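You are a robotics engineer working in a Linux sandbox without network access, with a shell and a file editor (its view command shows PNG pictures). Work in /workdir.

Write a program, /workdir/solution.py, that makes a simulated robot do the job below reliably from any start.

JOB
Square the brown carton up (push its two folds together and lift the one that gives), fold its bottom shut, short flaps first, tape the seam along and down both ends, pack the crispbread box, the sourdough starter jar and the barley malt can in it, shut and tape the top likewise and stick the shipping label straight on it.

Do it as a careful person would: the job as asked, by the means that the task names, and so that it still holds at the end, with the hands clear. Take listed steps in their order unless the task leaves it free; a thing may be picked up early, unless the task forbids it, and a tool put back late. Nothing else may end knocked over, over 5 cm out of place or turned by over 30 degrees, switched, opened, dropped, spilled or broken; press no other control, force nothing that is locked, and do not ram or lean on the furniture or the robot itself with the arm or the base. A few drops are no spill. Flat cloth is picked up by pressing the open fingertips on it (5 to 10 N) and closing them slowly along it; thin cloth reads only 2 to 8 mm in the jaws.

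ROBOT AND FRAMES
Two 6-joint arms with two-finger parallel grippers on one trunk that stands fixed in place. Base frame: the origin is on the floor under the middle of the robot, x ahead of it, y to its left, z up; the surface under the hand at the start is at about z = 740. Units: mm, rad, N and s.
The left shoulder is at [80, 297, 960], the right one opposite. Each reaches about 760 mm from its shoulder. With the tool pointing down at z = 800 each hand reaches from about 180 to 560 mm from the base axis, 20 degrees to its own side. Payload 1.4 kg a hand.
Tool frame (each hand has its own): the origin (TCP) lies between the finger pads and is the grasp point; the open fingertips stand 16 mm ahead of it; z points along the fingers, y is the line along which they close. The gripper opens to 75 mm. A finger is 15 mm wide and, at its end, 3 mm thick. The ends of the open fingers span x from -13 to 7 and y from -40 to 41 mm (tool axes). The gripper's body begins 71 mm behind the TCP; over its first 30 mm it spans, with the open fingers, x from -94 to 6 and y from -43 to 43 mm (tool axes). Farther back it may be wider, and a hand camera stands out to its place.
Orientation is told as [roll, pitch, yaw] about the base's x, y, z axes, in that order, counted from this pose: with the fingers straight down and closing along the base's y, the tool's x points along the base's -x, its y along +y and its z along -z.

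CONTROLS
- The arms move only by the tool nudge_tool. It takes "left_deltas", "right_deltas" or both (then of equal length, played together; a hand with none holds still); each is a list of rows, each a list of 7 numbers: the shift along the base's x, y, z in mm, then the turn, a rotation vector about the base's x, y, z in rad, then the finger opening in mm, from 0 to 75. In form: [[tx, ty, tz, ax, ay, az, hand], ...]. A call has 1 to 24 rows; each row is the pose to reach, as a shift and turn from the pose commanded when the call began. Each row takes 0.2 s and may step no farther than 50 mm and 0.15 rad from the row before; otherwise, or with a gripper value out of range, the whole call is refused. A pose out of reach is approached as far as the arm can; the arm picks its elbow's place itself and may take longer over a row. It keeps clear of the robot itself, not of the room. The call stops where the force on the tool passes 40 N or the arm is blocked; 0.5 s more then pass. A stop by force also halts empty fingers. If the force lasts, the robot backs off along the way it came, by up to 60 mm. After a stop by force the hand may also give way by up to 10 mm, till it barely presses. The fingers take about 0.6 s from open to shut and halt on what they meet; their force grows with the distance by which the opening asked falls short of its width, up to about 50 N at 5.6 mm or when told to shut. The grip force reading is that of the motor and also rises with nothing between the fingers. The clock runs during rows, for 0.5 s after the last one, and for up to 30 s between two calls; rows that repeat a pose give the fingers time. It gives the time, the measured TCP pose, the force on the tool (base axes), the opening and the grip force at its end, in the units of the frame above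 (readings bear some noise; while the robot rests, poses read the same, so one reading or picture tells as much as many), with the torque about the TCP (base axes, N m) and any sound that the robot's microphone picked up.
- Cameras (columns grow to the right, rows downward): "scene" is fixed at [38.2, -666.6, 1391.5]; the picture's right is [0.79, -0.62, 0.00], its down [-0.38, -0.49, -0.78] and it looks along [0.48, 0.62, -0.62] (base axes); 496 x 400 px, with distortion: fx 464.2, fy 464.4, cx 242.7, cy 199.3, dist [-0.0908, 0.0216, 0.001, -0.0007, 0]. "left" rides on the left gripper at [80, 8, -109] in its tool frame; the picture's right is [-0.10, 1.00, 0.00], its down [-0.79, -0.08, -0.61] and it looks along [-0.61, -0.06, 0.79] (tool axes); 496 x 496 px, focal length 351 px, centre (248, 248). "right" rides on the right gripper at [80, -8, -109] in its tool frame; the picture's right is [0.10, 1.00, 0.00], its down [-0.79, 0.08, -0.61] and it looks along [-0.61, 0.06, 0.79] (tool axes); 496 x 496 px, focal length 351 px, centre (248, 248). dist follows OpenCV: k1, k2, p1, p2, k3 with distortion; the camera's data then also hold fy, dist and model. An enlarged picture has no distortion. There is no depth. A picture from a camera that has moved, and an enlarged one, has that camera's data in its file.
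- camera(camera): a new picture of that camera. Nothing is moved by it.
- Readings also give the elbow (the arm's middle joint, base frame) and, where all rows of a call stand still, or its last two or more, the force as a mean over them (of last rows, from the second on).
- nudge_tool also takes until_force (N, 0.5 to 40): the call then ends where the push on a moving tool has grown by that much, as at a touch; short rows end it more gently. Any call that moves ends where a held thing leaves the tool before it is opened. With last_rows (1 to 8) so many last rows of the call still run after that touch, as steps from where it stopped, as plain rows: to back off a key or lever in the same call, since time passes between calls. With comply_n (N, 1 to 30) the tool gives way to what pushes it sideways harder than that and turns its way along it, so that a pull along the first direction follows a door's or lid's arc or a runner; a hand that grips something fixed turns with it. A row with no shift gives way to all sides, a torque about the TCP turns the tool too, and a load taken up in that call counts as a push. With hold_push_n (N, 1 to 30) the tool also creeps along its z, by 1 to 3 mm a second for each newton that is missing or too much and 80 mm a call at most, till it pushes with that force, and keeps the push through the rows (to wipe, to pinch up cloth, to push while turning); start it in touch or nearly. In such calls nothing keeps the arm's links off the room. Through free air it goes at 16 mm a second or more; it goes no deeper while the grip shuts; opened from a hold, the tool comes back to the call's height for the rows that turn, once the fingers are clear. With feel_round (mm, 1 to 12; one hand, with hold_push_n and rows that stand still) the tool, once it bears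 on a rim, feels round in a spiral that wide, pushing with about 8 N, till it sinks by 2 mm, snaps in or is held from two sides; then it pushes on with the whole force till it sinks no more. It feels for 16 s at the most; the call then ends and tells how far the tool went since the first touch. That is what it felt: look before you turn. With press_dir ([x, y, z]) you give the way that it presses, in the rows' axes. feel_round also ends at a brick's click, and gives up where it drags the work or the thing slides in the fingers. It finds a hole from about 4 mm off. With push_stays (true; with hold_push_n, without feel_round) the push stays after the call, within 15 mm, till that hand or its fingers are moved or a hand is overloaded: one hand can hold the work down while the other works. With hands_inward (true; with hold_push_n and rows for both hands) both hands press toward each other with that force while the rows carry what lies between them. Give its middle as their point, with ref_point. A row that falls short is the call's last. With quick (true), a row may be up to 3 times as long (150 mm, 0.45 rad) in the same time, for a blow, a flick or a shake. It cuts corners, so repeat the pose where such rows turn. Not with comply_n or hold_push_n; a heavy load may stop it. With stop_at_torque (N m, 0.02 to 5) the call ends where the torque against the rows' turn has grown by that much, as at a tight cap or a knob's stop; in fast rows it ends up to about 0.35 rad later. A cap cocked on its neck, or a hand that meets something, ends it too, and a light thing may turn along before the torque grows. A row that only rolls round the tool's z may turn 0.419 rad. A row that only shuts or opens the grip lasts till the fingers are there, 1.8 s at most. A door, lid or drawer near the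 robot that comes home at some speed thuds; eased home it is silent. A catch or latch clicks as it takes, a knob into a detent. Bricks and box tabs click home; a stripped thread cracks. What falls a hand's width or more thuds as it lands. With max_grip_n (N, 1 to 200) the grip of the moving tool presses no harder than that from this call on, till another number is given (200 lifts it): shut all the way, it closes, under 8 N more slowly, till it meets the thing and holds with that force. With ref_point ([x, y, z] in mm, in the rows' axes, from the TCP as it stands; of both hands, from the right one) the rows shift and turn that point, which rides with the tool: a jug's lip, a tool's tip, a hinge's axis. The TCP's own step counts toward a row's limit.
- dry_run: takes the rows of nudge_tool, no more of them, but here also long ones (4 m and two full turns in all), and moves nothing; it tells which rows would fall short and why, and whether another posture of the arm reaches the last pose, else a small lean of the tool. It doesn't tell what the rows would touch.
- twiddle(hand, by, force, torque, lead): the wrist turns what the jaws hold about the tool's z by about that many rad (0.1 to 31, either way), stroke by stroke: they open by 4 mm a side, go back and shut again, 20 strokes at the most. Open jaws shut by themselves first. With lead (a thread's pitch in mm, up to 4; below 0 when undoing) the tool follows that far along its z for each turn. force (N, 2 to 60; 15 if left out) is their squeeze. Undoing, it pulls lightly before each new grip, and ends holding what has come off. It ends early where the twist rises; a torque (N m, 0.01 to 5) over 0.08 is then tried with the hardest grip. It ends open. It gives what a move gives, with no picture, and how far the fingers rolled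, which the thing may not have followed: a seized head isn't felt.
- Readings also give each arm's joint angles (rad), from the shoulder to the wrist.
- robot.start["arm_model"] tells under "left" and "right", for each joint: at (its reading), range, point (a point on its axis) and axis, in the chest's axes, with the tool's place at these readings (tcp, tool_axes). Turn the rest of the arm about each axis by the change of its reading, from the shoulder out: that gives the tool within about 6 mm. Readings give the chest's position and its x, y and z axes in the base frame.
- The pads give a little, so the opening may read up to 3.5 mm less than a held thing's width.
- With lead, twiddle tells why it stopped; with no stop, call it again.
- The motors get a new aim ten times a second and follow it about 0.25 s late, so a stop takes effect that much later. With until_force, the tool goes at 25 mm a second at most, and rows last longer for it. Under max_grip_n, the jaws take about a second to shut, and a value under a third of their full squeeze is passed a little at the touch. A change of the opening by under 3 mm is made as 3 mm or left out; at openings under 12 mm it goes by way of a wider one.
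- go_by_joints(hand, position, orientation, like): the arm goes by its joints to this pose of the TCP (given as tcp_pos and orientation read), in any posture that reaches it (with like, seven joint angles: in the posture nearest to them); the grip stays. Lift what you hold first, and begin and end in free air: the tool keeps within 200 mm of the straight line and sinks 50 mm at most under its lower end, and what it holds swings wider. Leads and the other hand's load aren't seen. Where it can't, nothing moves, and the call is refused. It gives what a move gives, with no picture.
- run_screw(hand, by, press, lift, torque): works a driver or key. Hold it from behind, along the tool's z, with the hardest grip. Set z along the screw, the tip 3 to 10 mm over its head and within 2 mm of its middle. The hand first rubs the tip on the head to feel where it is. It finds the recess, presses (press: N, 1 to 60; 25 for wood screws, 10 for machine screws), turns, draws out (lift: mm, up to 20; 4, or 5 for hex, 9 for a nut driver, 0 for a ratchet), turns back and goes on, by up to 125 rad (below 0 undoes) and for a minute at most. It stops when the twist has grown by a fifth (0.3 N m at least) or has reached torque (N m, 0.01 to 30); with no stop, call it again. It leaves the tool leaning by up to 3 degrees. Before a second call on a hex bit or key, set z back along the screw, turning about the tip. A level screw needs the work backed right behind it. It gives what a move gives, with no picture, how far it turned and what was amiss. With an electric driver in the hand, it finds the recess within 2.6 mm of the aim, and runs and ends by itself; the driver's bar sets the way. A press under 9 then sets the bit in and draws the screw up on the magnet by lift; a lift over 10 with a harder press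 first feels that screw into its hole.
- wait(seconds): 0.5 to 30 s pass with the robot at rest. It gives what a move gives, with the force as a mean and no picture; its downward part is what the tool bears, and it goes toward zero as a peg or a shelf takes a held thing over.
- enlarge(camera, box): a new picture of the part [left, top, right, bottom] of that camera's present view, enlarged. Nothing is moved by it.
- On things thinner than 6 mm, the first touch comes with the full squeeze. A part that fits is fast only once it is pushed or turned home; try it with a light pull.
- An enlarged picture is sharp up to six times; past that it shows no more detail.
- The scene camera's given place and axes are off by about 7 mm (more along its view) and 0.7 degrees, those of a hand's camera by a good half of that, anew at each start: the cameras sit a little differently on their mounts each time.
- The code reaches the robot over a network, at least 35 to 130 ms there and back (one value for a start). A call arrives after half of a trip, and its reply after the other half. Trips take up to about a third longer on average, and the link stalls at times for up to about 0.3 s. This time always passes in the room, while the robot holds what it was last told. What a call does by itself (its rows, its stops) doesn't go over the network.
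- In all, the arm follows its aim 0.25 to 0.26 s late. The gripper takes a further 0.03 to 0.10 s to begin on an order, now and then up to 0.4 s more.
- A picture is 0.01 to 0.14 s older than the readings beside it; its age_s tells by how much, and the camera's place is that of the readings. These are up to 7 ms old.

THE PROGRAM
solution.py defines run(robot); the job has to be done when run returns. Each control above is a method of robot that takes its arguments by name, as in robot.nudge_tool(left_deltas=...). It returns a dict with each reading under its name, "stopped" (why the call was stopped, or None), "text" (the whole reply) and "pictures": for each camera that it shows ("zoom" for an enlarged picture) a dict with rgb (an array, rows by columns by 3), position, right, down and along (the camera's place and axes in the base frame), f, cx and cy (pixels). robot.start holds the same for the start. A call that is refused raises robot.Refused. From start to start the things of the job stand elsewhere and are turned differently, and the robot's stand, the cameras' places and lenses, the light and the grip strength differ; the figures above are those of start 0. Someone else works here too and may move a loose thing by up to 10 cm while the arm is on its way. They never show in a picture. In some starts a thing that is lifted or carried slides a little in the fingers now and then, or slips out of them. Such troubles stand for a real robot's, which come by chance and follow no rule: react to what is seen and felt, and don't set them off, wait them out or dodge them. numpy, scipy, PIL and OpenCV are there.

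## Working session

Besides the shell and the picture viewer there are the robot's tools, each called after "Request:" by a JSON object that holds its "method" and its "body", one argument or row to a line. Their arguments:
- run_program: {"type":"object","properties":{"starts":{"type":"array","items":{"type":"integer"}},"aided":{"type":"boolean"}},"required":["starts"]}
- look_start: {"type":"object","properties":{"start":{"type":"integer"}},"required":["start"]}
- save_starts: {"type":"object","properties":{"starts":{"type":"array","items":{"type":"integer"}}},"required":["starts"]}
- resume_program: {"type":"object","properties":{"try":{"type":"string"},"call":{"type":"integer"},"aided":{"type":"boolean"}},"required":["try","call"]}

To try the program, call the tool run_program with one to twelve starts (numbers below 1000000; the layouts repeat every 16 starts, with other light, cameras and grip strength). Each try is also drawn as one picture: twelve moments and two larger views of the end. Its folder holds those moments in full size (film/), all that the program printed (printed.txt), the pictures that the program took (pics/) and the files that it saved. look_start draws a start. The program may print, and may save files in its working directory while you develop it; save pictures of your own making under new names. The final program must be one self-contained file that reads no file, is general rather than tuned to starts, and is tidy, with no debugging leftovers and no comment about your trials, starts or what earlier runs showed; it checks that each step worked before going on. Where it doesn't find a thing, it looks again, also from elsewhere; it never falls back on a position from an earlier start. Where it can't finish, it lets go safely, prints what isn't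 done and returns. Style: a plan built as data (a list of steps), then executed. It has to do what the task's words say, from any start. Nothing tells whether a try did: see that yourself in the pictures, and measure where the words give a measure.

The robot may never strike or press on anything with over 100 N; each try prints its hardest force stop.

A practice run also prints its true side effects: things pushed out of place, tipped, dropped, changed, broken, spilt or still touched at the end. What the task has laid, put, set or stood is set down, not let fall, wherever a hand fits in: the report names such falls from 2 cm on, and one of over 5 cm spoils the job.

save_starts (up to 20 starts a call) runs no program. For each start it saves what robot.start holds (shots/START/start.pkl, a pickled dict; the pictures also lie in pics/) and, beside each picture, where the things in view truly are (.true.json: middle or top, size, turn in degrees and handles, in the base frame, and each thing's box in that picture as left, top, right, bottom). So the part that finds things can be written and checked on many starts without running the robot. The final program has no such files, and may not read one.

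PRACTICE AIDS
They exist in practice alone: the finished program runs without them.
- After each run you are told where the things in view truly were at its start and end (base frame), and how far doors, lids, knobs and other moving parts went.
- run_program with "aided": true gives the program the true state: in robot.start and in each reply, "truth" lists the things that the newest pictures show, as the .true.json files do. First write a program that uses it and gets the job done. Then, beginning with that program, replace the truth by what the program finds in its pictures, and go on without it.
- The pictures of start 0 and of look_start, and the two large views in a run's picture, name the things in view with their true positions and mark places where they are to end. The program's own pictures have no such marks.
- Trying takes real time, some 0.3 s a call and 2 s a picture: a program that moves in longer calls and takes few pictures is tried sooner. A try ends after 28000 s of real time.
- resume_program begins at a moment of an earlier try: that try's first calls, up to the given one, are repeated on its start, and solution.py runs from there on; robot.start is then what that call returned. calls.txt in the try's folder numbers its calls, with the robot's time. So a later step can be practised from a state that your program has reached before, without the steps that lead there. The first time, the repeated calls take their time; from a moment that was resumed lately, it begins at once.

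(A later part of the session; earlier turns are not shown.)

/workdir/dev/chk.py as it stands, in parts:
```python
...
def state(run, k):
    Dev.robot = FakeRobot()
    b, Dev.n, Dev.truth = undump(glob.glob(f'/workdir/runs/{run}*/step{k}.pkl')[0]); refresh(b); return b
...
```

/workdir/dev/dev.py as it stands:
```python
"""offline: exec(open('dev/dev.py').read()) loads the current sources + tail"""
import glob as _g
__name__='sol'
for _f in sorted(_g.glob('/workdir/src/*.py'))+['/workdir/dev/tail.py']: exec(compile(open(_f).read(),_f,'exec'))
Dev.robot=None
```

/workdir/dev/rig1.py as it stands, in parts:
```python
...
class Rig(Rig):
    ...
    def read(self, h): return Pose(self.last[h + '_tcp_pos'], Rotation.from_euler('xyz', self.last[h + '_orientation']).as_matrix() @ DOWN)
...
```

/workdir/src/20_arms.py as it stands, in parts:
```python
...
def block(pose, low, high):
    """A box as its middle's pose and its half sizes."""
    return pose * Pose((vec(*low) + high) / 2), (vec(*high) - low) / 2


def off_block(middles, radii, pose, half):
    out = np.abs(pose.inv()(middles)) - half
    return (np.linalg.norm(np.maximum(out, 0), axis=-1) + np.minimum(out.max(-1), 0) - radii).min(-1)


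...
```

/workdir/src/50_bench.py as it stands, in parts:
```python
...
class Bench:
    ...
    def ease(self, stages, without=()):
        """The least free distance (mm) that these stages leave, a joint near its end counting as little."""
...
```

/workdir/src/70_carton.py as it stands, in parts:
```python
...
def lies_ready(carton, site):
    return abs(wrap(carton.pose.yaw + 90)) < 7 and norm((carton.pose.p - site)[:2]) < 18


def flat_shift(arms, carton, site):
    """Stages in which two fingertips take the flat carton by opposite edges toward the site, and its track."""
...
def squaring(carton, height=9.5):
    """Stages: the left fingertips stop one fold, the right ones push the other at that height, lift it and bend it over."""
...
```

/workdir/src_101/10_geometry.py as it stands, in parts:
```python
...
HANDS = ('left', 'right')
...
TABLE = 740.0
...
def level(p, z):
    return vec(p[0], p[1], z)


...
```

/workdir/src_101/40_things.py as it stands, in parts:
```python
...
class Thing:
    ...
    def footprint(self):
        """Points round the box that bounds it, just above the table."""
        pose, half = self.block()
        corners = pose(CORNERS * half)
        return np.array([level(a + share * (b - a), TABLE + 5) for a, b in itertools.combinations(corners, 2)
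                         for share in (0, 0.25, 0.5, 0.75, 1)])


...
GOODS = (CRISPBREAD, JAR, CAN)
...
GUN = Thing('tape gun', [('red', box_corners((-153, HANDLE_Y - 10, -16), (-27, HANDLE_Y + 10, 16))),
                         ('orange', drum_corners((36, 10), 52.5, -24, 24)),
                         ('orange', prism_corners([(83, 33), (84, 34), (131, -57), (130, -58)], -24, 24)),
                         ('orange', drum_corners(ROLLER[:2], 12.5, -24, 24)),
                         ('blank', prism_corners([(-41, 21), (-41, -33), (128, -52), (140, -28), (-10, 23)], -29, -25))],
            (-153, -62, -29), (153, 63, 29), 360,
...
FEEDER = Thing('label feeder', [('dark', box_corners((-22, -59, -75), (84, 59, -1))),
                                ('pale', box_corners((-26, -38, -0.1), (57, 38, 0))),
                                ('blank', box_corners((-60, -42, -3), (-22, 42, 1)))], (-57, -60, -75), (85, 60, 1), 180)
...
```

```bash
cd /workdir; sed -n '/== step 3 /,$p' runs/102_start23/log.txt | grep -vE "^\[[0-9]+\]  [lr] tip" | cut -c1-200 | head -40
```

```text
== step 3 after call 75 clock 117.1 real 185 square the carton up
[80] see carton [451.0 -72.8 746.1] yaw -89.1 fold 2 flaps [[0, 0, 0, 0], [0, 0, 0, 0]] | err [0.5 -1.7 -0.5] 0.3deg fold 2  m=0.99 moved 0
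[98] see carton [449.5 -17.0 818.5] yaw -91.7 fold 88 flaps [[0, 0, 0, 0], [0, 0, 0, 0]] | err [1.4 -2.3 0.2] 0.0deg fold 88  m=0.85 moved 17
== step 4 after call 98 clock 166.2 real 270 stand the carton bottom up
[99] l [400.5 76.2 987.1] Fy -0.2 r [387.6 -100.4 966.3] Fy 1.4 | on [-89.5 -50.2 168.8] [87.4 -57.9 148.0] fold 88 ex[  -3 -100    0] ey[100  -3   0]
[100] l [419.5 129.4 831.2] Fy -0.9 r [413.5 -164.7 838.6] Fy 0.1 | on [-143.2 -32.9 12.9] [150.9 -30.1 20.3] fold 88 ex[  -3 -100    0] ey[100  -3   0]
[103] see carton [450.3 -16.5 818.5] yaw -91.7 fold 89 flaps [[0, 0, 0, 0], [0, 0, 0, 0]] | err [2.2 -1.8 0.2] 0.0deg fold 88  m=0.93 moved 1
[104] l [420.8 98.7 820.1] Fy 7.7 r [411.8 -128.6 827.7] Fy -6.6 | on [-112.3 -34.8 1.9] [115.2 -34.7 9.4] fold 88 ex[  -4 -100    0] ey[100  -4   0]
[105] l [418.1 75.7 955.5] Fy 0.7 r [410.6 -106.0 953.3] Fy -0.1 | on [-105.7 -50.9 -12.2] [62.5 -54.6 57.0] fold 130 ex[-20 -91 -35] ey[ 88  -1 -48]
[106] l [456.5 90.0 914.5] Fy 2.0 r [453.7 -83.5 919.1] Fy -3.5 | on [-99.8 -61.0 -16.5] [60.1 -54.6 50.6] fold 130 ex[-16 -93 -34] ey[ 96  -6 -28]
[107] l [463.3 150.0 909.7] Fy -0.3 r [460.6 -148.7 911.3] Fy -0.6 | on [-176.8 -62.0 91.4] [120.8 -34.6 93.1] fold 88 ex[-10 -99   0] ey[ 99 -10   0]
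[108] l [387.1 71.2 1029.9] Fy 2.8 r [387.5 -105.2 1024.2] Fy -0.2 | on [-91.4 -130.0 211.6] [84.1 -111.8 205.9] fold 88 ex[-10 -99   0] ey[ 99 -10   0]
[109] l [379.9 54.9 1028.3] Fy 2.1 r [392.5 -98.7 1011.2] Fy -0.4 | on [-74.5 -135.5 210.0] [77.1 -107.5 192.9] fold 88 ex[-10 -99   0] ey[ 99 -10   0]
[112] see carton [508.7 -34.7 818.5] yaw -96.0 fold 88 flaps [[0, 0, 0, 0], [0, 0, 0, 0]] | err [1.5 -1.9 0.2] 0.2deg fold 88  m=0.94 moved 79
TROUBLE 4 Trouble('the carton has not gone over') tumble:1820 < traced:2707
[112]  true [507.2 -32.8 818.3] ex[-10 -99   0] ey[ 99 -10   0] yaw -95.8 fold 88 
Could not stand the carton bottom up: the carton has not gone over.
== recover after call 112
[120] see carton [508.7 -34.8 818.5] yaw -96.2 fold 88 flaps [[0, 0, 0, 0], [0, 0, 0, 0]] | err [1.5 -2.0 0.2] 0.5deg fold 88  m=0.85 moved 0
   recovered; held {} packed set()
== step 3 after call 120 clock 209.1 real 337 square the carton up
   least room step 3 0.06 l J4
== step 4 after call 120 clock 209.1 real 337 stand the carton bottom up
[121] l [436.3 21.0 975.5] Fy 0.3 r [470.6 -147.3 958.4] Fy -0.1 | on [-46.4 -75.9 157.2] [117.6 -25.0 140.1] fold 88 ex[-10 -99   0] ey[ 99 -10   0]
[122] l [523.4 109.8 827.3] Fy 0.4 r [492.1 -178.3 838.1] Fy 1.3 | on [-143.5 1.8 9.0] [146.3 -0.5 19.8] fold 88 ex[-10 -99   0] ey[ 99 -10   0]
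[125] see carton [509.0 -34.8 818.5] yaw -96.0 fold 88 flaps [[0, 0, 0, 0], [0, 0, 0, 0]] | err [1.7 -2.0 0.2] 0.3deg fold 88  m=0.94 moved 0
[126] l [450.6 189.9 819.5] Fy -0.9 r [450.8 -110.6 827.3] Fy 2.5 | on [-154.7 0.6 1.3] [145.8 0.8 9.0] fold 88 ex[   0 -100    0] ey[100   0   0]
[127] l [395.7 112.5 983.0] Fy 4.1 r [390.9 -63.0 963.8] Fy -0.6 | on [-78.3 -54.3 164.7] [97.2 -59.1 145.5] fold 88 ex[   0 -100    0] ey[100   0   0]
[130] see carton [451.2 32.9 818.5] yaw -90.0 fold 88 flaps [[0, 0, 0, 0], [0, 0, 0, 0]] | err [1.2 -1.3 0.2] 0.0deg fold 88  m=0.91 moved 7
[131] l [396.5 113.8 983.8] Fy 1.4 r [391.5 -64.4 964.0] Fy 0.4 | on [-79.6 -53.5 165.5] [98.6 -58.5 145.7] fold 88 ex[   0 -100    0] ey[100   0   0]
[132] l [418.4 175.7 832.5] Fy 2.0 r [418.8 -114.1 840.5] Fy 1.3 | on [-141.5 -31.6 14.2] [148.3 -31.2 22.2] fold 88 ex[   0 -100    0] ey[100   0   0]
[135] see carton [451.2 32.8 818.5] yaw -90.2 fold 88 flaps [[0, 0, 0, 0], [0, 0, 0, 0]] | err [1.2 -1.4 0.2] 0.2deg fold 88  m=0.89 moved 0
[136] l [417.6 146.5 818.2] Fy 7.5 r [417.1 -82.0 827.4] Fy -7.3 | on [-113.1 -34.3 -0.1] [115.4 -37.0 9.1] fold 88 ex[   1 -100    0] ey[100   1   0]
[137] l [416.7 124.8 955.2] Fy 0.7 r [414.7 -56.9 955.4] Fy -1.6 | on [-100.8 -49.6 -18.3] [63.9 -53.3 58.5] fold 130 ex[-20 -90 -38] ey[ 87   1 -49]
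[138] l [455.1 86.9 918.7] Fy 3.1 r [455.9 -84.1 925.1] Fy -0.8 | on [-94.8 -57.2 -21.5] [60.5 -53.3 50.5] fold 132 ex[-15 -92 -36] ey[ 95  -3 -32]
[139] l [457.9 106.8 904.5] Fy 1.3 r [455.3 -98.7 911.2] Fy 0.7 | on [-115.6 -72.5 -7.3] [77.2 -55.6 62.1] fold 117 ex[-15 -95 -29] ey[ 98 -10 -17]
[140] l [462.5 147.5 911.6] Fy -0.1 r [461.3 -145.3 909.7] Fy 1.2 | on [-167.5 -58.7 93.3] [123.9 -30.7 91.4] fold 88 ex[ -10 -100    0] ey[100 -10   0]
[141] l [391.5 69.7 1031.8] Fy 3.5 r [388.1 -107.4 1022.1] Fy -1.4 | on [-83.8 -121.7 213.5] [92.8 -107.4 203.8] fold 88 ex[ -10 -100    0] ey[100 -10   0]
[142] l [384.2 54.5 1030.6] Fy 2.3 r [392.6 -99.8 1008.5] Fy -2.0 | on [-68.0 -127.5 212.3] [84.7 -103.7 190.2] fold 88 ex[ -10 -100    0] ey[100 -10   0]
[145] see carton [505.9 -27.5 818.5] yaw -95.7 fold 88 flaps [[0, 0, 0, 0], [0, 0, 0, 0]] | err [1.7 -1.7 0.2] 0.0deg fold 88  m=0.95 moved 75
```

```bash
cd /workdir; sed -n '/== step 20 /,$p' runs/102_start43/log.txt | cut -c1-200 | head -30; echo; sed -n '1,/TROUBLE 2/p' runs/102_start45/log.txt | grep -vE "^\[[0-9]+\]  [lr] tip" | cut -c1-190 | head -60
```

```text
== step 20 after call 540 clock 971.3 real 1674 lay the label on the carton
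[542]  l tip=[397.6 106.0 955.9] e=[-1.3 -1.9 -0.2] eR=[-0.0 0.2 -0.5] F=[-4.7 2.6 -2.5] gap=39.8
[545] see label feeder [524.5 392.7 815.0] yaw -22.5 | err [-1.5 0.7 0.0] yaw -113.0 tilt 0 m=0.66 moved 1
[546]  l tip=[486.2 407.5 818.8] e=[0.5 -1.3 0.1] eR=[0.0 0.2 -0.2] F=[-3.1 0.2 3.2] gap=39.8
  [547] >> stopped in row 1 (left hand): the force on the tool passed its limit at 40 N (the readings are from after the stop); the commanded pose is now the measured one
[547]  l tip=[490.5 409.2 825.9] e=[0.0 0.0 0.0] eR=[0.0 0.0 0.0] F=[0.3 -0.2 -0.9] gap=0.0
TROUBLE 20 Trouble('stopped in row 1 (left hand): the force on the tool passed its limit at 40 N (the readings are from after the stop)') after_stop:494 < run:477 < run_stages:2621 < grip:503 < take_l
[547]  true [453.1 33.1 792.0] ex[86 51  0] ey[  0   0 100] yaw 30.7 fold 88 bbf=90? btf=90 fbf=90 ftf=90 lbf=92 ltf=94 rbf=90 rtf=90
Could not lay the label on the carton: stopped in row 1 (left hand): the force on the tool passed its limit at 40 N (the readings are from after the stop).
== recover after call 547
[548]  l tip=[490.5 408.8 826.0] e=[-0.0 -0.3 0.1] eR=[-0.0 -0.0 -0.1] F=[0.2 -0.3 0.7] gap=0.0
[549]  l tip=[439.4 431.1 884.0] e=[0.8 0.7 1.9] eR=[0.6 -0.6 0.1] F=[3.3 -0.2 -3.4] gap=0.0
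[550]  r tip=[235.9 -324.0 950.4] e=[-0.0 0.1 -0.0] eR=[0.0 -0.0 0.1] F=[-0.5 0.0 -1.2] gap=74.8
[551]  r tip=[236.3 -324.3 989.6] e=[0.4 -0.2 -0.8] eR=[-0.0 -0.1 -0.0] F=[-2.0 0.4 -3.7] gap=74.8
[557] see carton [452.5 34.2 792.5] yaw 31.3 fold 87 flaps [[90, 90, 90, 90], [90, 90, 90, 90]] | err [-0.5 -0.1 0.5] 0.6deg fold 88 bb=90 bt=90 fb=90 ft=90 lb=92 lt=94 rb=90 rt=90 m=0.83 moved 0
   recovered; held {} packed {'crispbread box', 'sourdough starter jar', 'barley malt can'}
== step 20 after call 557 clock 997.9 real 1716 lay the label on the carton
[559]  l tip=[398.0 107.3 956.2] e=[-1.0 -1.2 0.1] eR=[-0.0 0.0 -0.1] F=[-4.5 2.8 -2.3] gap=40.0
[562] see label feeder NOT FOUND; expected label feeder [524.5 392.7 815.0] yaw -22.5 | err [109.5 220.7 75.0] yaw -40.0 tilt 180
[562] find label feeder None
[566] see label feeder NOT FOUND; expected label feeder [524.5 392.7 815.0] yaw -22.5 | err [109.5 220.7 75.0] yaw -40.0 tilt 180
[566] find label feeder None
[570] see label feeder NOT FOUND; expected label feeder [524.5 392.7 815.0] yaw -22.5 | err [109.5 220.7 75.0] yaw -40.0 tilt 180
[570] find label feeder None
[574] see label feeder [524.1 392.8 815.0] yaw -23.0 | err [109.1 220.8 75.0] yaw -40.0 tilt 180 m=0.63 moved 0
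[575]  l tip=[236.5 323.7 949.2] e=[-2.1 -0.4 0.0] eR=[-0.3 0.5 -0.4] F=[3.6 -1.2 2.3] gap=40.0
[577]  l tip=[485.9 409.3 819.3] e=[0.4 0.1 1.3] eR=[0.3 -0.1 -0.0] F=[-3.3 0.4 4.2] gap=40.0
[578]  l tip=[485.8 410.2 817.1] e=[0.4 0.9 -0.9] eR=[-0.1 0.3 0.2] F=[-1.9 -0.6 3.6] gap=0.0
[579]  l tip=[504.9 403.0 918.4] e=[1.0 1.4 3.3] eR=[0.6 -0.7 0.1] F=[-1.4 1.3 -3.3] gap=0.0
[583] see carton [452.2 34.2 792.5] yaw 31.0 fold 87 flaps [[90, 90, 90, 90], [90, 90, 90, 90]] | err [-0.9 -0.0 0.5] 0.3deg fold 88 bb=90 bt=90 fb=90 ft=90 lb=92 lt=94 rb=90 rt=90? m=0.76 moved 0

== step 0 after call 0 clock 0.0 real 0 find the things
[27] find sourdough starter jar m=0.57
   least room step 0 0.11 l J4
edge 205.0 ends [-383.4 443.8]
   carton [407.0 50.7 746.1] yaw -76.0 fold 2 flaps [[0, 0, 0, 0], [0, 0, 0, 0]] | err [0.5 0.6 -0.1] 0.1deg fold 2  m=0.99
   tape gun [598.3 -299.9 769.0] yaw -8.3 | err [2.3 0.1 0.0] yaw -8.0 tilt 0 (old) m=0.65
   label feeder [488.3 363.7 815.0] yaw -29.0 | err [-0.7 -0.3 0.0] yaw -119.0 tilt 0 m=0.79
   crispbread box [328.7 315.6 773.0] yaw -21.5 | err [-1.3 -0.4 0.0] yaw 159.0 tilt 0 m=0.58
   sourdough starter jar [301.2 -288.1 776.0] yaw -0.0 | err [0.2 -2.1 0.0] yaw -79.0 tilt 0 m=0.48
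   barley malt can [340.6 -202.5 775.0] yaw -0.0 | err [-0.4 0.5 0.0] yaw -29.0 tilt 0 m=0.73
== step 1 after call 29 clock 33.7 real 81 clear a place for the carton
[32] see crispbread box [330.4 315.9 773.0] yaw -21.6 | err [0.4 -0.1 0.0] yaw 159.0 tilt 0 m=0.94 moved 2
[45] see crispbread box [300.0 371.9 773.0] yaw 16.8 | err [0.0 -0.1 0.0] yaw -163.0 tilt 0 m=0.91 moved 5
[48] see sourdough starter jar [302.5 -284.9 776.0] yaw -0.0 | err [1.5 1.1 0.0] yaw -79.0 tilt 0 m=0.99 moved 3
[60] see sourdough starter jar [249.9 -310.3 776.0] yaw -0.0 | err [-1.1 0.7 0.0] yaw -79.0 tilt 0 m=0.99 moved 7
[63] see barley malt can [340.8 -202.3 775.0] yaw -0.0 | err [-0.2 0.7 0.0] yaw -29.0 tilt 0 m=0.80 moved 0
[75] see barley malt can [362.6 -358.4 775.0] yaw 0.0 | err [-0.4 0.6 0.0] yaw -29.0 tilt 0 m=0.85 moved 3
== step 2 after call 75 clock 110.0 real 173 lay the carton ready
[79] see carton [406.6 51.7 746.1] yaw -75.9 fold 2 flaps [[0, 0, 0, 0], [0, 0, 0, 0]] | err [-0.4 1.0 -0.5] 0.2deg fold 2  m=1.00 moved 1
[84] see carton [406.3 51.8 746.1] yaw -75.9 fold 2 flaps [[0, 0, 0, 0], [0, 0, 0, 0]] | err [-0.7 1.1 -0.5] 0.2deg fold 2  m=0.99 moved 0
[93] see carton [446.8 9.8 746.1] yaw -92.2 fold 2 flaps [[0, 0, 0, 0], [0, 0, 0, 0]] | err [-1.2 0.9 -0.5] 0.1deg fold 2  m=1.00 moved 3
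== step 3 after call 93 clock 136.3 real 213 square the carton up
[98] see carton [446.8 9.9 746.1] yaw -92.2 fold 2 flaps [[0, 0, 0, 0], [0, 0, 0, 0]] | err [-1.2 1.0 -0.5] 0.1deg fold 2  m=1.00 moved 0
[105] see carton [447.6 28.6 746.1] yaw -92.5 fold 2 flaps [[0, 0, 0, 0], [0, 0, 0, 0]] | err [-0.4 1.7 -0.5] 0.2deg fold 2  m=1.00 moved 19
[109] see carton [447.2 28.7 746.1] yaw -92.5 fold 2 flaps [[0, 0, 0, 0], [0, 0, 0, 0]] | err [-0.8 1.8 -0.5] 0.2deg fold 2  m=0.99 moved 0
[116] see carton [447.7 48.8 746.1] yaw -92.2 fold 2 flaps [[0, 0, 0, 0], [0, 0, 0, 0]] | err [-1.3 1.0 -0.5] 0.1deg fold 2  m=0.99 moved 20
[120] see carton [447.5 49.1 746.1] yaw -92.2 fold 2 flaps [[0, 0, 0, 0], [0, 0, 0, 0]] | err [-1.5 1.2 -0.5] 0.1deg fold 2  m=1.00 moved 0
  [122] >> stopped in row 6 (left hand): the force on the tool passed its limit at 40 N (the readings are from after the stop); the commanded pose is now the measured one
TROUBLE 3 Trouble('stopped in row 6 (left hand): the force on the tool passed its limit at 40 N (the readings are from after the stop)') after_stop:494 < run:477 < run_stages:2621 < prise_op
[122]  true [450.0 63.9 746.6] ex[  -4 -100    0] ey[100  -4   0] yaw -92.3 fold 2 
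Could not square the carton up: stopped in row 6 (left hand): the force on the tool passed its limit at 40 N (the readings are from after the stop).
== recover after call 122
[132] see carton [448.3 65.1 746.1] yaw -92.2 fold 2 flaps [[0, 0, 0, 0], [0, 0, 0, 0]] | err [-1.7 1.2 -0.5] 0.1deg fold 2  m=0.99 moved 16
   recovered; held {} packed set()
== step 2 after call 132 clock 177.9 real 281 lay the carton ready
[136] see carton [448.3 65.3 746.1] yaw -92.2 fold 2 flaps [[0, 0, 0, 0], [0, 0, 0, 0]] | err [-1.7 1.5 -0.5] 0.1deg fold 2  m=1.00 moved 0
[141] see carton [448.2 65.4 746.1] yaw -92.2 fold 2 flaps [[0, 0, 0, 0], [0, 0, 0, 0]] | err [-1.8 1.5 -0.5] 0.1deg fold 2  m=1.00 moved 0
[150] see carton [457.1 34.5 746.1] yaw -92.3 fold 2 flaps [[0, 0, 0, 0], [0, 0, 0, 0]] | err [-0.9 1.6 -0.5] 0.0deg fold 2  m=0.98 moved 25
[155] see carton [456.8 34.5 746.1] yaw -92.3 fold 2 flaps [[0, 0, 0, 0], [0, 0, 0, 0]] | err [-1.2 1.6 -0.5] 0.0deg fold 2  m=1.00 moved 0
[163] see carton [454.3 12.7 746.1] yaw -90.6 fold 2 flaps [[0, 0, 0, 0], [0, 0, 0, 0]] | err [-1.4 1.7 -0.5] 0.0deg fold 2  m=0.99 moved 5
== step 3 after call 163 clock 219.6 real 343 square the carton up
[168] see carton [454.2 12.7 746.1] yaw -90.5 fold 2 flaps [[0, 0, 0, 0], [0, 0, 0, 0]] | err [-1.5 1.7 -0.5] 0.1deg fold 2  m=1.00 moved 0
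[175] see carton [454.7 29.2 746.1] yaw -91.0 fold 2 flaps [[0, 0, 0, 0], [0, 0, 0, 0]] | err [-1.8 1.3 -0.5] 0.1deg fold 2  m=1.00 moved 17
[179] see carton [454.6 29.5 746.1] yaw -91.0 fold 2 flaps [[0, 0, 0, 0], [0, 0, 0, 0]] | err [-1.9 1.6 -0.5] 0.1deg fold 2  m=1.00 moved 0
[186] see carton [455.2 42.8 746.1] yaw -91.3 fold 2 flaps [[0, 0, 0, 0], [0, 0, 0, 0]] | err [-1.3 0.9 -0.5] 0.2deg fold 2  m=1.00 moved 13
[190] see carton [454.8 43.0 746.1] yaw -91.3 fold 2 flaps [[0, 0, 0, 0], [0, 0, 0, 0]] | err [-1.7 1.1 -0.5] 0.2deg fold 2  m=1.00 moved 0
[197] see carton [455.8 63.8 746.1] yaw -91.2 fold 2 flaps [[0, 0, 0, 0], [0, 0, 0, 0]] | err [-1.7 1.8 -0.5] 0.0deg fold 2  m=1.00 moved 21
[201] see carton [455.7 63.8 746.1] yaw -91.2 fold 2 flaps [[0, 0, 0, 0], [0, 0, 0, 0]] | err [-1.8 1.8 -0.5] 0.0deg fold 2  m=1.00 moved 0
[208] see carton [456.5 84.8 746.1] yaw -91.3 fold 2 flaps [[0, 0, 0, 0], [0, 0, 0, 0]] | err [-1.0 0.9 -0.5] 0.1deg fold 2  m=1.00 moved 21
[212] see carton [456.3 84.8 746.1] yaw -91.3 fold 2 flaps [[0, 0, 0, 0], [0, 0, 0, 0]] | err [-1.2 0.8 -0.5] 0.2deg fold 2  m=0.99 moved 0
  [215] >> stopped in row 5 (left hand): the force on the tool passed its limit at 40 N (the readings are from after the stop); the commanded pose is now the measured one
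TROUBLE 3 Trouble('stopped in row 5 (left hand): the force on the tool passed its limit at 40 N (the readings are from after the stop)') after_stop:494 < run:477 < run_stages:2621 < prise_op
[215]  true [458.5 89.9 746.6] ex[  -2 -100    0] ey[100  -2   0] yaw -91.1 fold 2 
Could not square the carton up: stopped in row 5 (left hand): the force on the tool passed its limit at 40 N (the readings are from after the stop).
== recover after call 215
[225] see carton [456.7 91.5 746.1] yaw -91.2 fold 2 flaps [[0, 0, 0, 0], [0, 0, 0, 0]] | err [-1.8 1.5 -0.5] 0.1deg fold 2  m=1.00 moved 7
   recovered; held {} packed set()
== step 2 after call 225 clock 279.7 real 449 lay the carton ready
[229] see carton [456.7 91.5 746.1] yaw -91.2 fold 2 flaps [[0, 0, 0, 0], [0, 0, 0, 0]] | err [-1.8 1.6 -0.5] 0.0deg fold 2  m=1.00 moved 0
[234] see carton [456.8 91.5 746.1] yaw -91.2 fold 2 flaps [[0, 0, 0, 0], [0, 0, 0, 0]] | err [-1.7 1.6 -0.5] 0.1deg fold 2  m=1.00 moved 0
```

View /workdir/runs/102_start45/film.png

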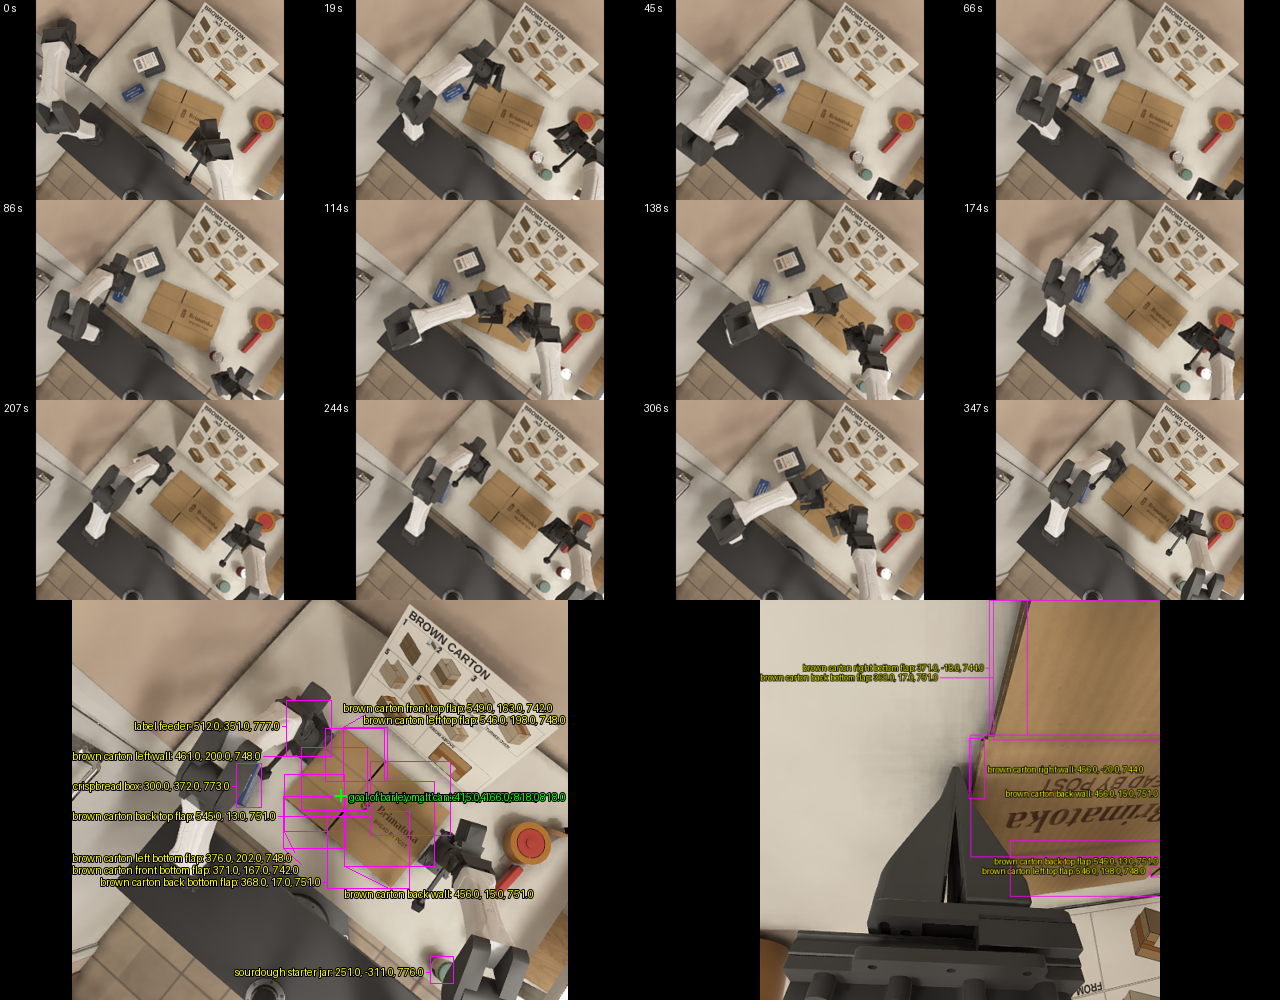

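```bash
cd /workdir; sed -n '/== step 3 after call 93/,/TROUBLE 3/p' runs/102_start45/log.txt | cut -c1-150 | head -44; for r in 102_start44 102_start43 102_start23 101_start16; do echo "## $r"; sed -n '/== step 3 /,/== step 4/p' runs/$r/log.txt | cut -c1-150 | sed -n '4,12p'; done
```

```text
== step 3 after call 93 clock 136.3 real 213 square the carton up
[94]  l tip=[399.6 86.0 912.7] e=[-0.2 -0.3 2.8] eR=[0.3 -0.3 -0.2] F=[2.1 -0.9 -1.8] gap=0.0
[94]  r tip=[387.5 -89.7 892.4] e=[-0.6 1.2 0.8] eR=[0.5 -0.2 0.2] F=[4.7 3.1 -0.2] gap=39.6
[98] see carton [446.8 9.9 746.1] yaw -92.2 fold 2 flaps [[0, 0, 0, 0], [0, 0, 0, 0]] | err [-1.2 1.0 -0.5] 0.1deg fold 2  m=1.00 moved 0
[99]  l tip=[451.8 203.3 753.2] e=[-2.4 0.7 6.2] eR=[-0.3 0.5 0.5] F=[-2.0 2.3 7.9] gap=0.0
[99]  r tip=[438.3 -167.5 759.4] e=[-0.2 -0.0 -0.1] eR=[0.5 0.1 0.1] F=[0.6 -1.6 2.2] gap=39.6
[100]  l tip=[453.8 198.2 753.8] e=[-0.2 2.5 11.8] eR=[-0.7 1.0 2.2] F=[-5.4 7.6 12.8] gap=0.0
[100]  r tip=[437.0 -137.5 764.6] e=[-1.8 19.3 4.8] eR=[3.3 -0.1 1.2] F=[-2.2 -1.4 1.6] gap=39.6
[101]  l tip=[455.5 205.1 757.4] e=[1.2 1.4 3.3] eR=[-0.3 -0.3 -0.1] F=[-0.8 -1.1 -2.5] gap=0.0
[101]  r tip=[440.7 -166.1 774.9] e=[2.2 5.2 5.3] eR=[1.4 -0.6 -0.1] F=[-1.6 1.6 -4.1] gap=39.6
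[102]  l tip=[456.2 205.4 794.7] e=[1.8 -0.3 4.6] eR=[-0.3 -0.6 -0.2] F=[-1.1 -0.1 -2.0] gap=0.0
[102]  r tip=[438.7 -168.6 802.7] e=[0.4 4.6 5.1] eR=[1.3 -0.4 0.4] F=[-0.1 0.9 -2.9] gap=39.6
[105] see carton [447.6 28.6 746.1] yaw -92.5 fold 2 flaps [[0, 0, 0, 0], [0, 0, 0, 0]] | err [-0.4 1.7 -0.5] 0.2deg fold 2  m=1.00 moved 19
[106]  l tip=[458.1 223.5 790.2] e=[2.1 -0.8 0.1] eR=[-0.3 -0.1 0.2] F=[-5.2 -1.7 0.8] gap=0.0
[106]  r tip=[440.5 -152.9 801.0] e=[2.1 2.0 3.6] eR=[-0.1 -0.8 0.4] F=[3.3 -0.2 -1.4] gap=39.6
[109] see carton [447.2 28.7 746.1] yaw -92.5 fold 2 flaps [[0, 0, 0, 0], [0, 0, 0, 0]] | err [-0.8 1.8 -0.5] 0.2deg fold 2  m=0.99 moved 0
[110]  l tip=[453.2 222.3 757.9] e=[-2.3 0.9 10.9] eR=[-0.4 0.8 0.4] F=[-2.6 2.6 10.2] gap=0.0
[110]  r tip=[437.3 -149.4 757.4] e=[-0.8 -0.7 0.0] eR=[-0.0 0.0 -0.0] F=[0.8 -0.2 1.9] gap=39.6
[111]  l tip=[450.8 193.1 750.3] e=[-4.1 -20.5 7.8] eR=[-3.6 0.7 -1.2] F=[0.5 1.9 3.7] gap=0.0
[111]  r tip=[440.7 -117.6 765.9] e=[2.1 20.2 7.8] eR=[3.8 -1.1 1.4] F=[-5.0 -1.6 2.3] gap=39.6
[112]  l tip=[448.4 204.7 756.7] e=[-6.7 -17.0 2.3] eR=[-2.8 0.7 -2.5] F=[0.4 -3.2 -2.9] gap=0.0
[112]  r tip=[440.1 -149.1 771.8] e=[2.1 3.4 4.2] eR=[1.3 -0.3 0.3] F=[4.3 0.1 -2.3] gap=39.6
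[113]  l tip=[459.4 219.4 796.5] e=[3.5 -4.7 6.1] eR=[-1.6 -1.1 -0.9] F=[-0.6 -1.4 -2.1] gap=0.0
[113]  r tip=[437.2 -150.2 799.9] e=[-0.6 4.3 4.4] eR=[1.1 -0.2 0.5] F=[0.5 0.7 -2.5] gap=39.6
[116] see carton [447.7 48.8 746.1] yaw -92.2 fold 2 flaps [[0, 0, 0, 0], [0, 0, 0, 0]] | err [-1.3 1.0 -0.5] 0.1deg fold 2  m=0.99 moved 20
[117]  l tip=[454.8 240.6 792.6] e=[-0.5 -3.7 2.4] eR=[-1.6 -0.1 0.1] F=[-5.5 -1.2 0.4] gap=0.0
[117]  r tip=[439.0 -133.5 796.3] e=[-0.3 1.2 0.8] eR=[-0.2 -0.6 0.3] F=[-3.4 -0.7 1.3] gap=39.6
[120] see carton [447.5 49.1 746.1] yaw -92.2 fold 2 flaps [[0, 0, 0, 0], [0, 0, 0, 0]] | err [-1.5 1.2 -0.5] 0.1deg fold 2  m=1.00 moved 0
[121]  l tip=[453.6 239.8 766.6] e=[-1.3 -1.7 19.4] eR=[-1.8 0.5 0.3] F=[-5.1 3.0 12.9] gap=0.0
[121]  r tip=[438.8 -129.7 755.0] e=[-0.5 -1.2 -0.4] eR=[-0.2 -0.1 0.0] F=[0.6 -0.7 1.9] gap=39.6
  [122] >> stopped in row 6 (left hand): the force on the tool passed its limit at 40 N (the readings are from after the stop); the commanded pose is 
[122]  l tip=[457.3 225.6 764.8] e=[0.0 0.0 0.0] eR=[0.0 0.0 0.0] F=[0.3 -1.9 -0.1] gap=0.0
[122]  r tip=[442.9 -103.7 762.1] e=[0.0 0.0 0.0] eR=[0.0 0.0 0.0] F=[1.2 1.1 0.0] gap=39.6
TROUBLE 3 Trouble('stopped in row 6 (left hand): the force on the tool passed its limit at 40 N (the readings are from after the stop)') after_stop:49
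## 102_start44
[111] see carton [454.5 -28.3 746.1] yaw -91.0 fold 2 flaps [[0, 0, 0, 0], [0, 0, 0, 0]] | err [-0.2 -0.2 -0.5] 0.4deg fold 2  m=0.87 moved 0
[112]  l tip=[459.0 164.6 748.2] e=[1.1 0.0 1.1] eR=[-0.4 -0.2 0.1] F=[0.6 1.7 2.0] gap=0.0
[112]  r tip=[449.0 -206.6 760.1] e=[-1.0 -0.7 0.7] eR=[0.2 0.2 -0.1] F=[0.0 -0.8 2.4] gap=39.9
[113]  l tip=[457.0 153.7 742.7] e=[-0.7 -3.8 0.6] eR=[-0.4 -0.0 -0.1] F=[0.3 7.7 6.3] gap=0.0
[113]  r tip=[447.4 -194.7 759.3] e=[-2.8 1.2 -0.0] eR=[-0.1 0.2 0.2] F=[3.8 -5.4 0.6] gap=40.2
[117]  l tip=[456.6 152.1 742.0] e=[-1.1 -5.6 -0.0] eR=[0.0 -0.1 -0.3] F=[1.3 20.3 4.1] gap=0.0
[117]  r tip=[447.3 -191.5 758.1] e=[-2.9 4.5 -1.2] eR=[-0.4 0.2 0.4] F=[1.2 -20.4 0.6] gap=41.3
[118]  l tip=[456.5 152.4 741.9] e=[-1.2 -5.2 -0.2] eR=[-0.2 0.0 -0.2] F=[0.3 15.9 6.5] gap=0.0
[118]  r tip=[451.8 -174.3 827.8] e=[1.3 9.9 19.9] eR=[3.3 -0.3 0.3] F=[-1.9 -16.5 3.4] gap=40.6
## 102_start43
[82] see carton [442.8 10.6 746.1] yaw -87.6 fold 2 flaps [[0, 0, 0, 0], [0, 0, 0, 0]] | err [-1.2 -0.3 -0.5] 0.1deg fold 2  m=0.98 moved 1
[83]  l tip=[433.7 204.5 746.4] e=[-0.9 1.2 -0.6] eR=[-0.1 0.4 0.2] F=[0.4 1.3 2.2] gap=0.0
[83]  r tip=[448.6 -166.7 760.2] e=[-0.3 0.3 0.7] eR=[0.5 0.0 -0.2] F=[0.4 -1.0 1.7] gap=40.0
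[84]  l tip=[432.4 193.8 741.3] e=[-2.4 -2.5 -0.7] eR=[-0.1 0.4 -0.2] F=[-0.4 6.3 1.8] gap=0.0
[84]  r tip=[447.0 -154.2 759.5] e=[-1.4 2.7 0.0] eR=[0.4 -0.0 0.3] F=[0.5 -5.8 2.7] gap=40.5
[88]  l tip=[432.2 192.0 740.1] e=[-2.6 -4.4 -1.9] eR=[0.3 0.3 -0.4] F=[1.0 21.0 3.9] gap=0.0
[88]  r tip=[447.0 -151.5 758.4] e=[-1.4 5.5 -1.1] eR=[0.1 -0.2 0.4] F=[-0.2 -19.1 3.0] gap=41.4
[89]  l tip=[432.2 192.0 740.1] e=[-2.6 -4.4 -1.8] eR=[0.1 0.4 -0.1] F=[-1.2 17.1 4.7] gap=0.0
[89]  r tip=[451.6 -132.0 832.6] e=[3.5 13.0 24.5] eR=[4.3 -0.9 0.3] F=[-0.1 -15.9 3.8] gap=40.7
## 102_start23
[80] see carton [451.0 -72.8 746.1] yaw -89.1 fold 2 flaps [[0, 0, 0, 0], [0, 0, 0, 0]] | err [0.5 -1.7 -0.5] 0.3deg fold 2  m=0.99 moved 0
[81]  l tip=[446.7 120.9 748.9] e=[-1.3 0.8 1.8] eR=[-0.4 0.1 0.0] F=[1.0 1.6 2.7] gap=0.0
[81]  r tip=[451.0 -251.7 761.1] e=[-1.3 -1.2 1.7] eR=[0.1 0.0 -0.1] F=[-0.2 -0.2 1.9] gap=39.9
[82]  r tip=[453.8 -249.6 760.4] e=[1.5 0.9 0.9] eR=[0.1 -0.1 0.1] F=[-5.4 1.0 1.5] gap=39.9
[83]  l tip=[446.0 113.4 742.4] e=[-2.1 0.2 0.5] eR=[0.3 0.5 0.1] F=[-4.7 8.5 2.9] gap=0.0
[83]  r tip=[451.1 -237.5 758.2] e=[-0.9 2.9 -1.2] eR=[0.1 0.2 0.5] F=[4.1 -6.9 -1.8] gap=40.6
[87]  l tip=[446.3 111.7 741.4] e=[-1.8 -1.7 -0.5] eR=[0.7 0.2 0.0] F=[-5.0 22.2 3.1] gap=0.0
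[87]  r tip=[448.9 -236.3 758.2] e=[-2.9 4.2 -1.2] eR=[-0.3 0.6 0.9] F=[2.9 -21.1 -1.6] gap=41.6
[88]  l tip=[447.1 111.8 741.6] e=[-1.0 -1.5 -0.3] eR=[0.6 0.2 0.0] F=[-7.4 19.7 4.4] gap=0.0
## 101_start16
[114] see carton [460.1 31.4 746.1] yaw -92.2 fold 2 flaps [[0, 0, 0, 0], [0, 0, 0, 0]] | err [-1.9 -0.5 -0.5] 0.1deg fold 2  m=0.83 moved 0
[115]  l tip=[468.3 224.9 748.1] e=[0.6 0.8 1.0] eR=[-0.2 -0.1 0.2] F=[0.4 0.2 2.7] gap=0.0
[115]  r tip=[449.6 -147.1 760.6] e=[-2.0 -0.9 1.2] eR=[0.1 0.6 -0.2] F=[-1.0 -0.8 2.8] gap=39.8
[116]  r tip=[451.7 -145.9 759.2] e=[-0.1 0.3 -0.2] eR=[0.2 -0.2 -0.2] F=[0.8 -0.2 1.5] gap=39.8
[117]  l tip=[466.6 215.8 742.8] e=[-0.7 -1.3 0.7] eR=[-0.2 0.1 -0.2] F=[2.1 7.7 4.6] gap=0.0
[117]  r tip=[455.1 -134.2 759.6] e=[2.8 1.9 0.1] eR=[0.0 -0.8 0.3] F=[-6.0 -6.7 1.5] gap=40.3
[121]  l tip=[467.2 213.8 741.6] e=[-0.1 -3.4 -0.4] eR=[0.3 -0.2 -0.4] F=[2.2 20.5 3.9] gap=0.0
[121]  r tip=[455.7 -132.4 759.0] e=[3.3 3.9 -0.4] eR=[-0.4 -1.0 0.4] F=[-5.1 -20.4 1.6] gap=41.6
[122]  l tip=[466.6 214.0 742.0] e=[-0.7 -3.2 0.0] eR=[0.0 0.1 -0.1] F=[1.1 17.2 3.9] gap=0.0
```

```bash
cd /workdir; grep -n "def hand_balls" -A22 src/10_geometry.py; cat > tmp/t4.py <<'E'
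exec(open('/workdir/dev/chk.py').read())
bench = b = state('102_start45', 1)
def rehearsal(site):
    stages, carton, track = [], bench.carton, [bench.carton]
    while not lies_ready(carton, site):
        moves, cartons = flat_shift(bench.arms, carton, site)
        stages, carton, track = stages + moves, cartons[-1], track + cartons
    return stages, squaring(carton), track
W = ['carton'] + [good.name for good in GOODS]
for y in range(-110, 51, 20):
    site = bench.site + y * Y; s1, s2, track = rehearsal(site)
    rim = np.vstack([carton.footprint() for carton in track[3:]] + [level(site, TABLE + 5)])
    free = [off_block(rim, 0, *bench.things[name].block()) for name in (GUN.name, FEEDER.name)]
    print(y, np.round(free), 'shift %.0f' % bench.ease(s1, W), *['%s %.0f' % (h, bench.ease([{h: s[h]} for s in s2 if h in s], W)) for h in HANDS])
E
python3 tmp/t4.py
```

```text
229:def hand_balls(hand, gap):
230-    """Balls (x, y, z, radius in tool axes) that cover the fingers, the gripper and its camera."""
231-    s = SIDE[hand]
232-    finger = ((-3, 12, 5, 0), (-8, -5, 10, -1), (-12, -25, 15, -2), (-6, -56, 14, 7), (-42, -52, 18, 2), (-68, -62, 12, 9))
233-    balls = [(x, k * (gap / 2 + out), z, r) for k in (1, -1) for x, z, r, out in finger]
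234-    balls += [(x, y, -87, 19) for x in (-77, -44, -11) for y in (-26, 0, 26)]
235-    balls += [(-44, 0, z, 33) for z in (-120, -145, -166)]
236-    return np.array(balls + [(85, 8 * s, -120, 19), (55, 6 * s, -130, 9), (25, 3 * s, -138, 9)], float)
237-
238-
239-def arm_balls(hand, q, on_tool):
240-    """Middles and radii of balls that cover the arm and what rides on its tool."""
241-    places, axes, tcp, tool = arm_chain(hand, q)
242-    middles = [tcp[..., None, :] + on_tool[:, :3] @ np.swapaxes(tool, -1, -2)]
243-    radii = [on_tool[:, 3]]
244-    for first, shares, radius in ((1, np.linspace(0.3, 1, 5), 48), (2, np.linspace(0.14, 1, 7), 42), (3, vec(0.5), 40)):
245-        start, end = places[..., first, None, :], places[..., first + 1, None, :]
246-        middles.append(start + shares[:, None] * (end - start))
247-        radii.append(np.full(len(shares), radius))
248-    middles.append(places[..., 4, None, :] + SIDE[hand] * vec(40, 68)[:, None] * axes[..., 4, None, :])
249-    return np.concatenate(middles, -2), np.concatenate(radii + [vec(33, 33)])
-110 [ -5. 170.] shift -33 left 10 right -26
-90 [ -5. 150.] shift -33 left 10 right -26
-70 [ -5. 130.] shift -33 left 10 right -23
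-50 [ -5. 110.] shift -33 left 10 right -20
-30 [ 1. 90.] shift -26 left 10 right -17
-10 [21. 70.] shift -13 left 8 right -15
10 [38. 50.] shift 3 left -5 right -7
30 [55. 31.] shift 11 left -9 right 3
50 [74. 12.] shift 4 left -13 right 18
```

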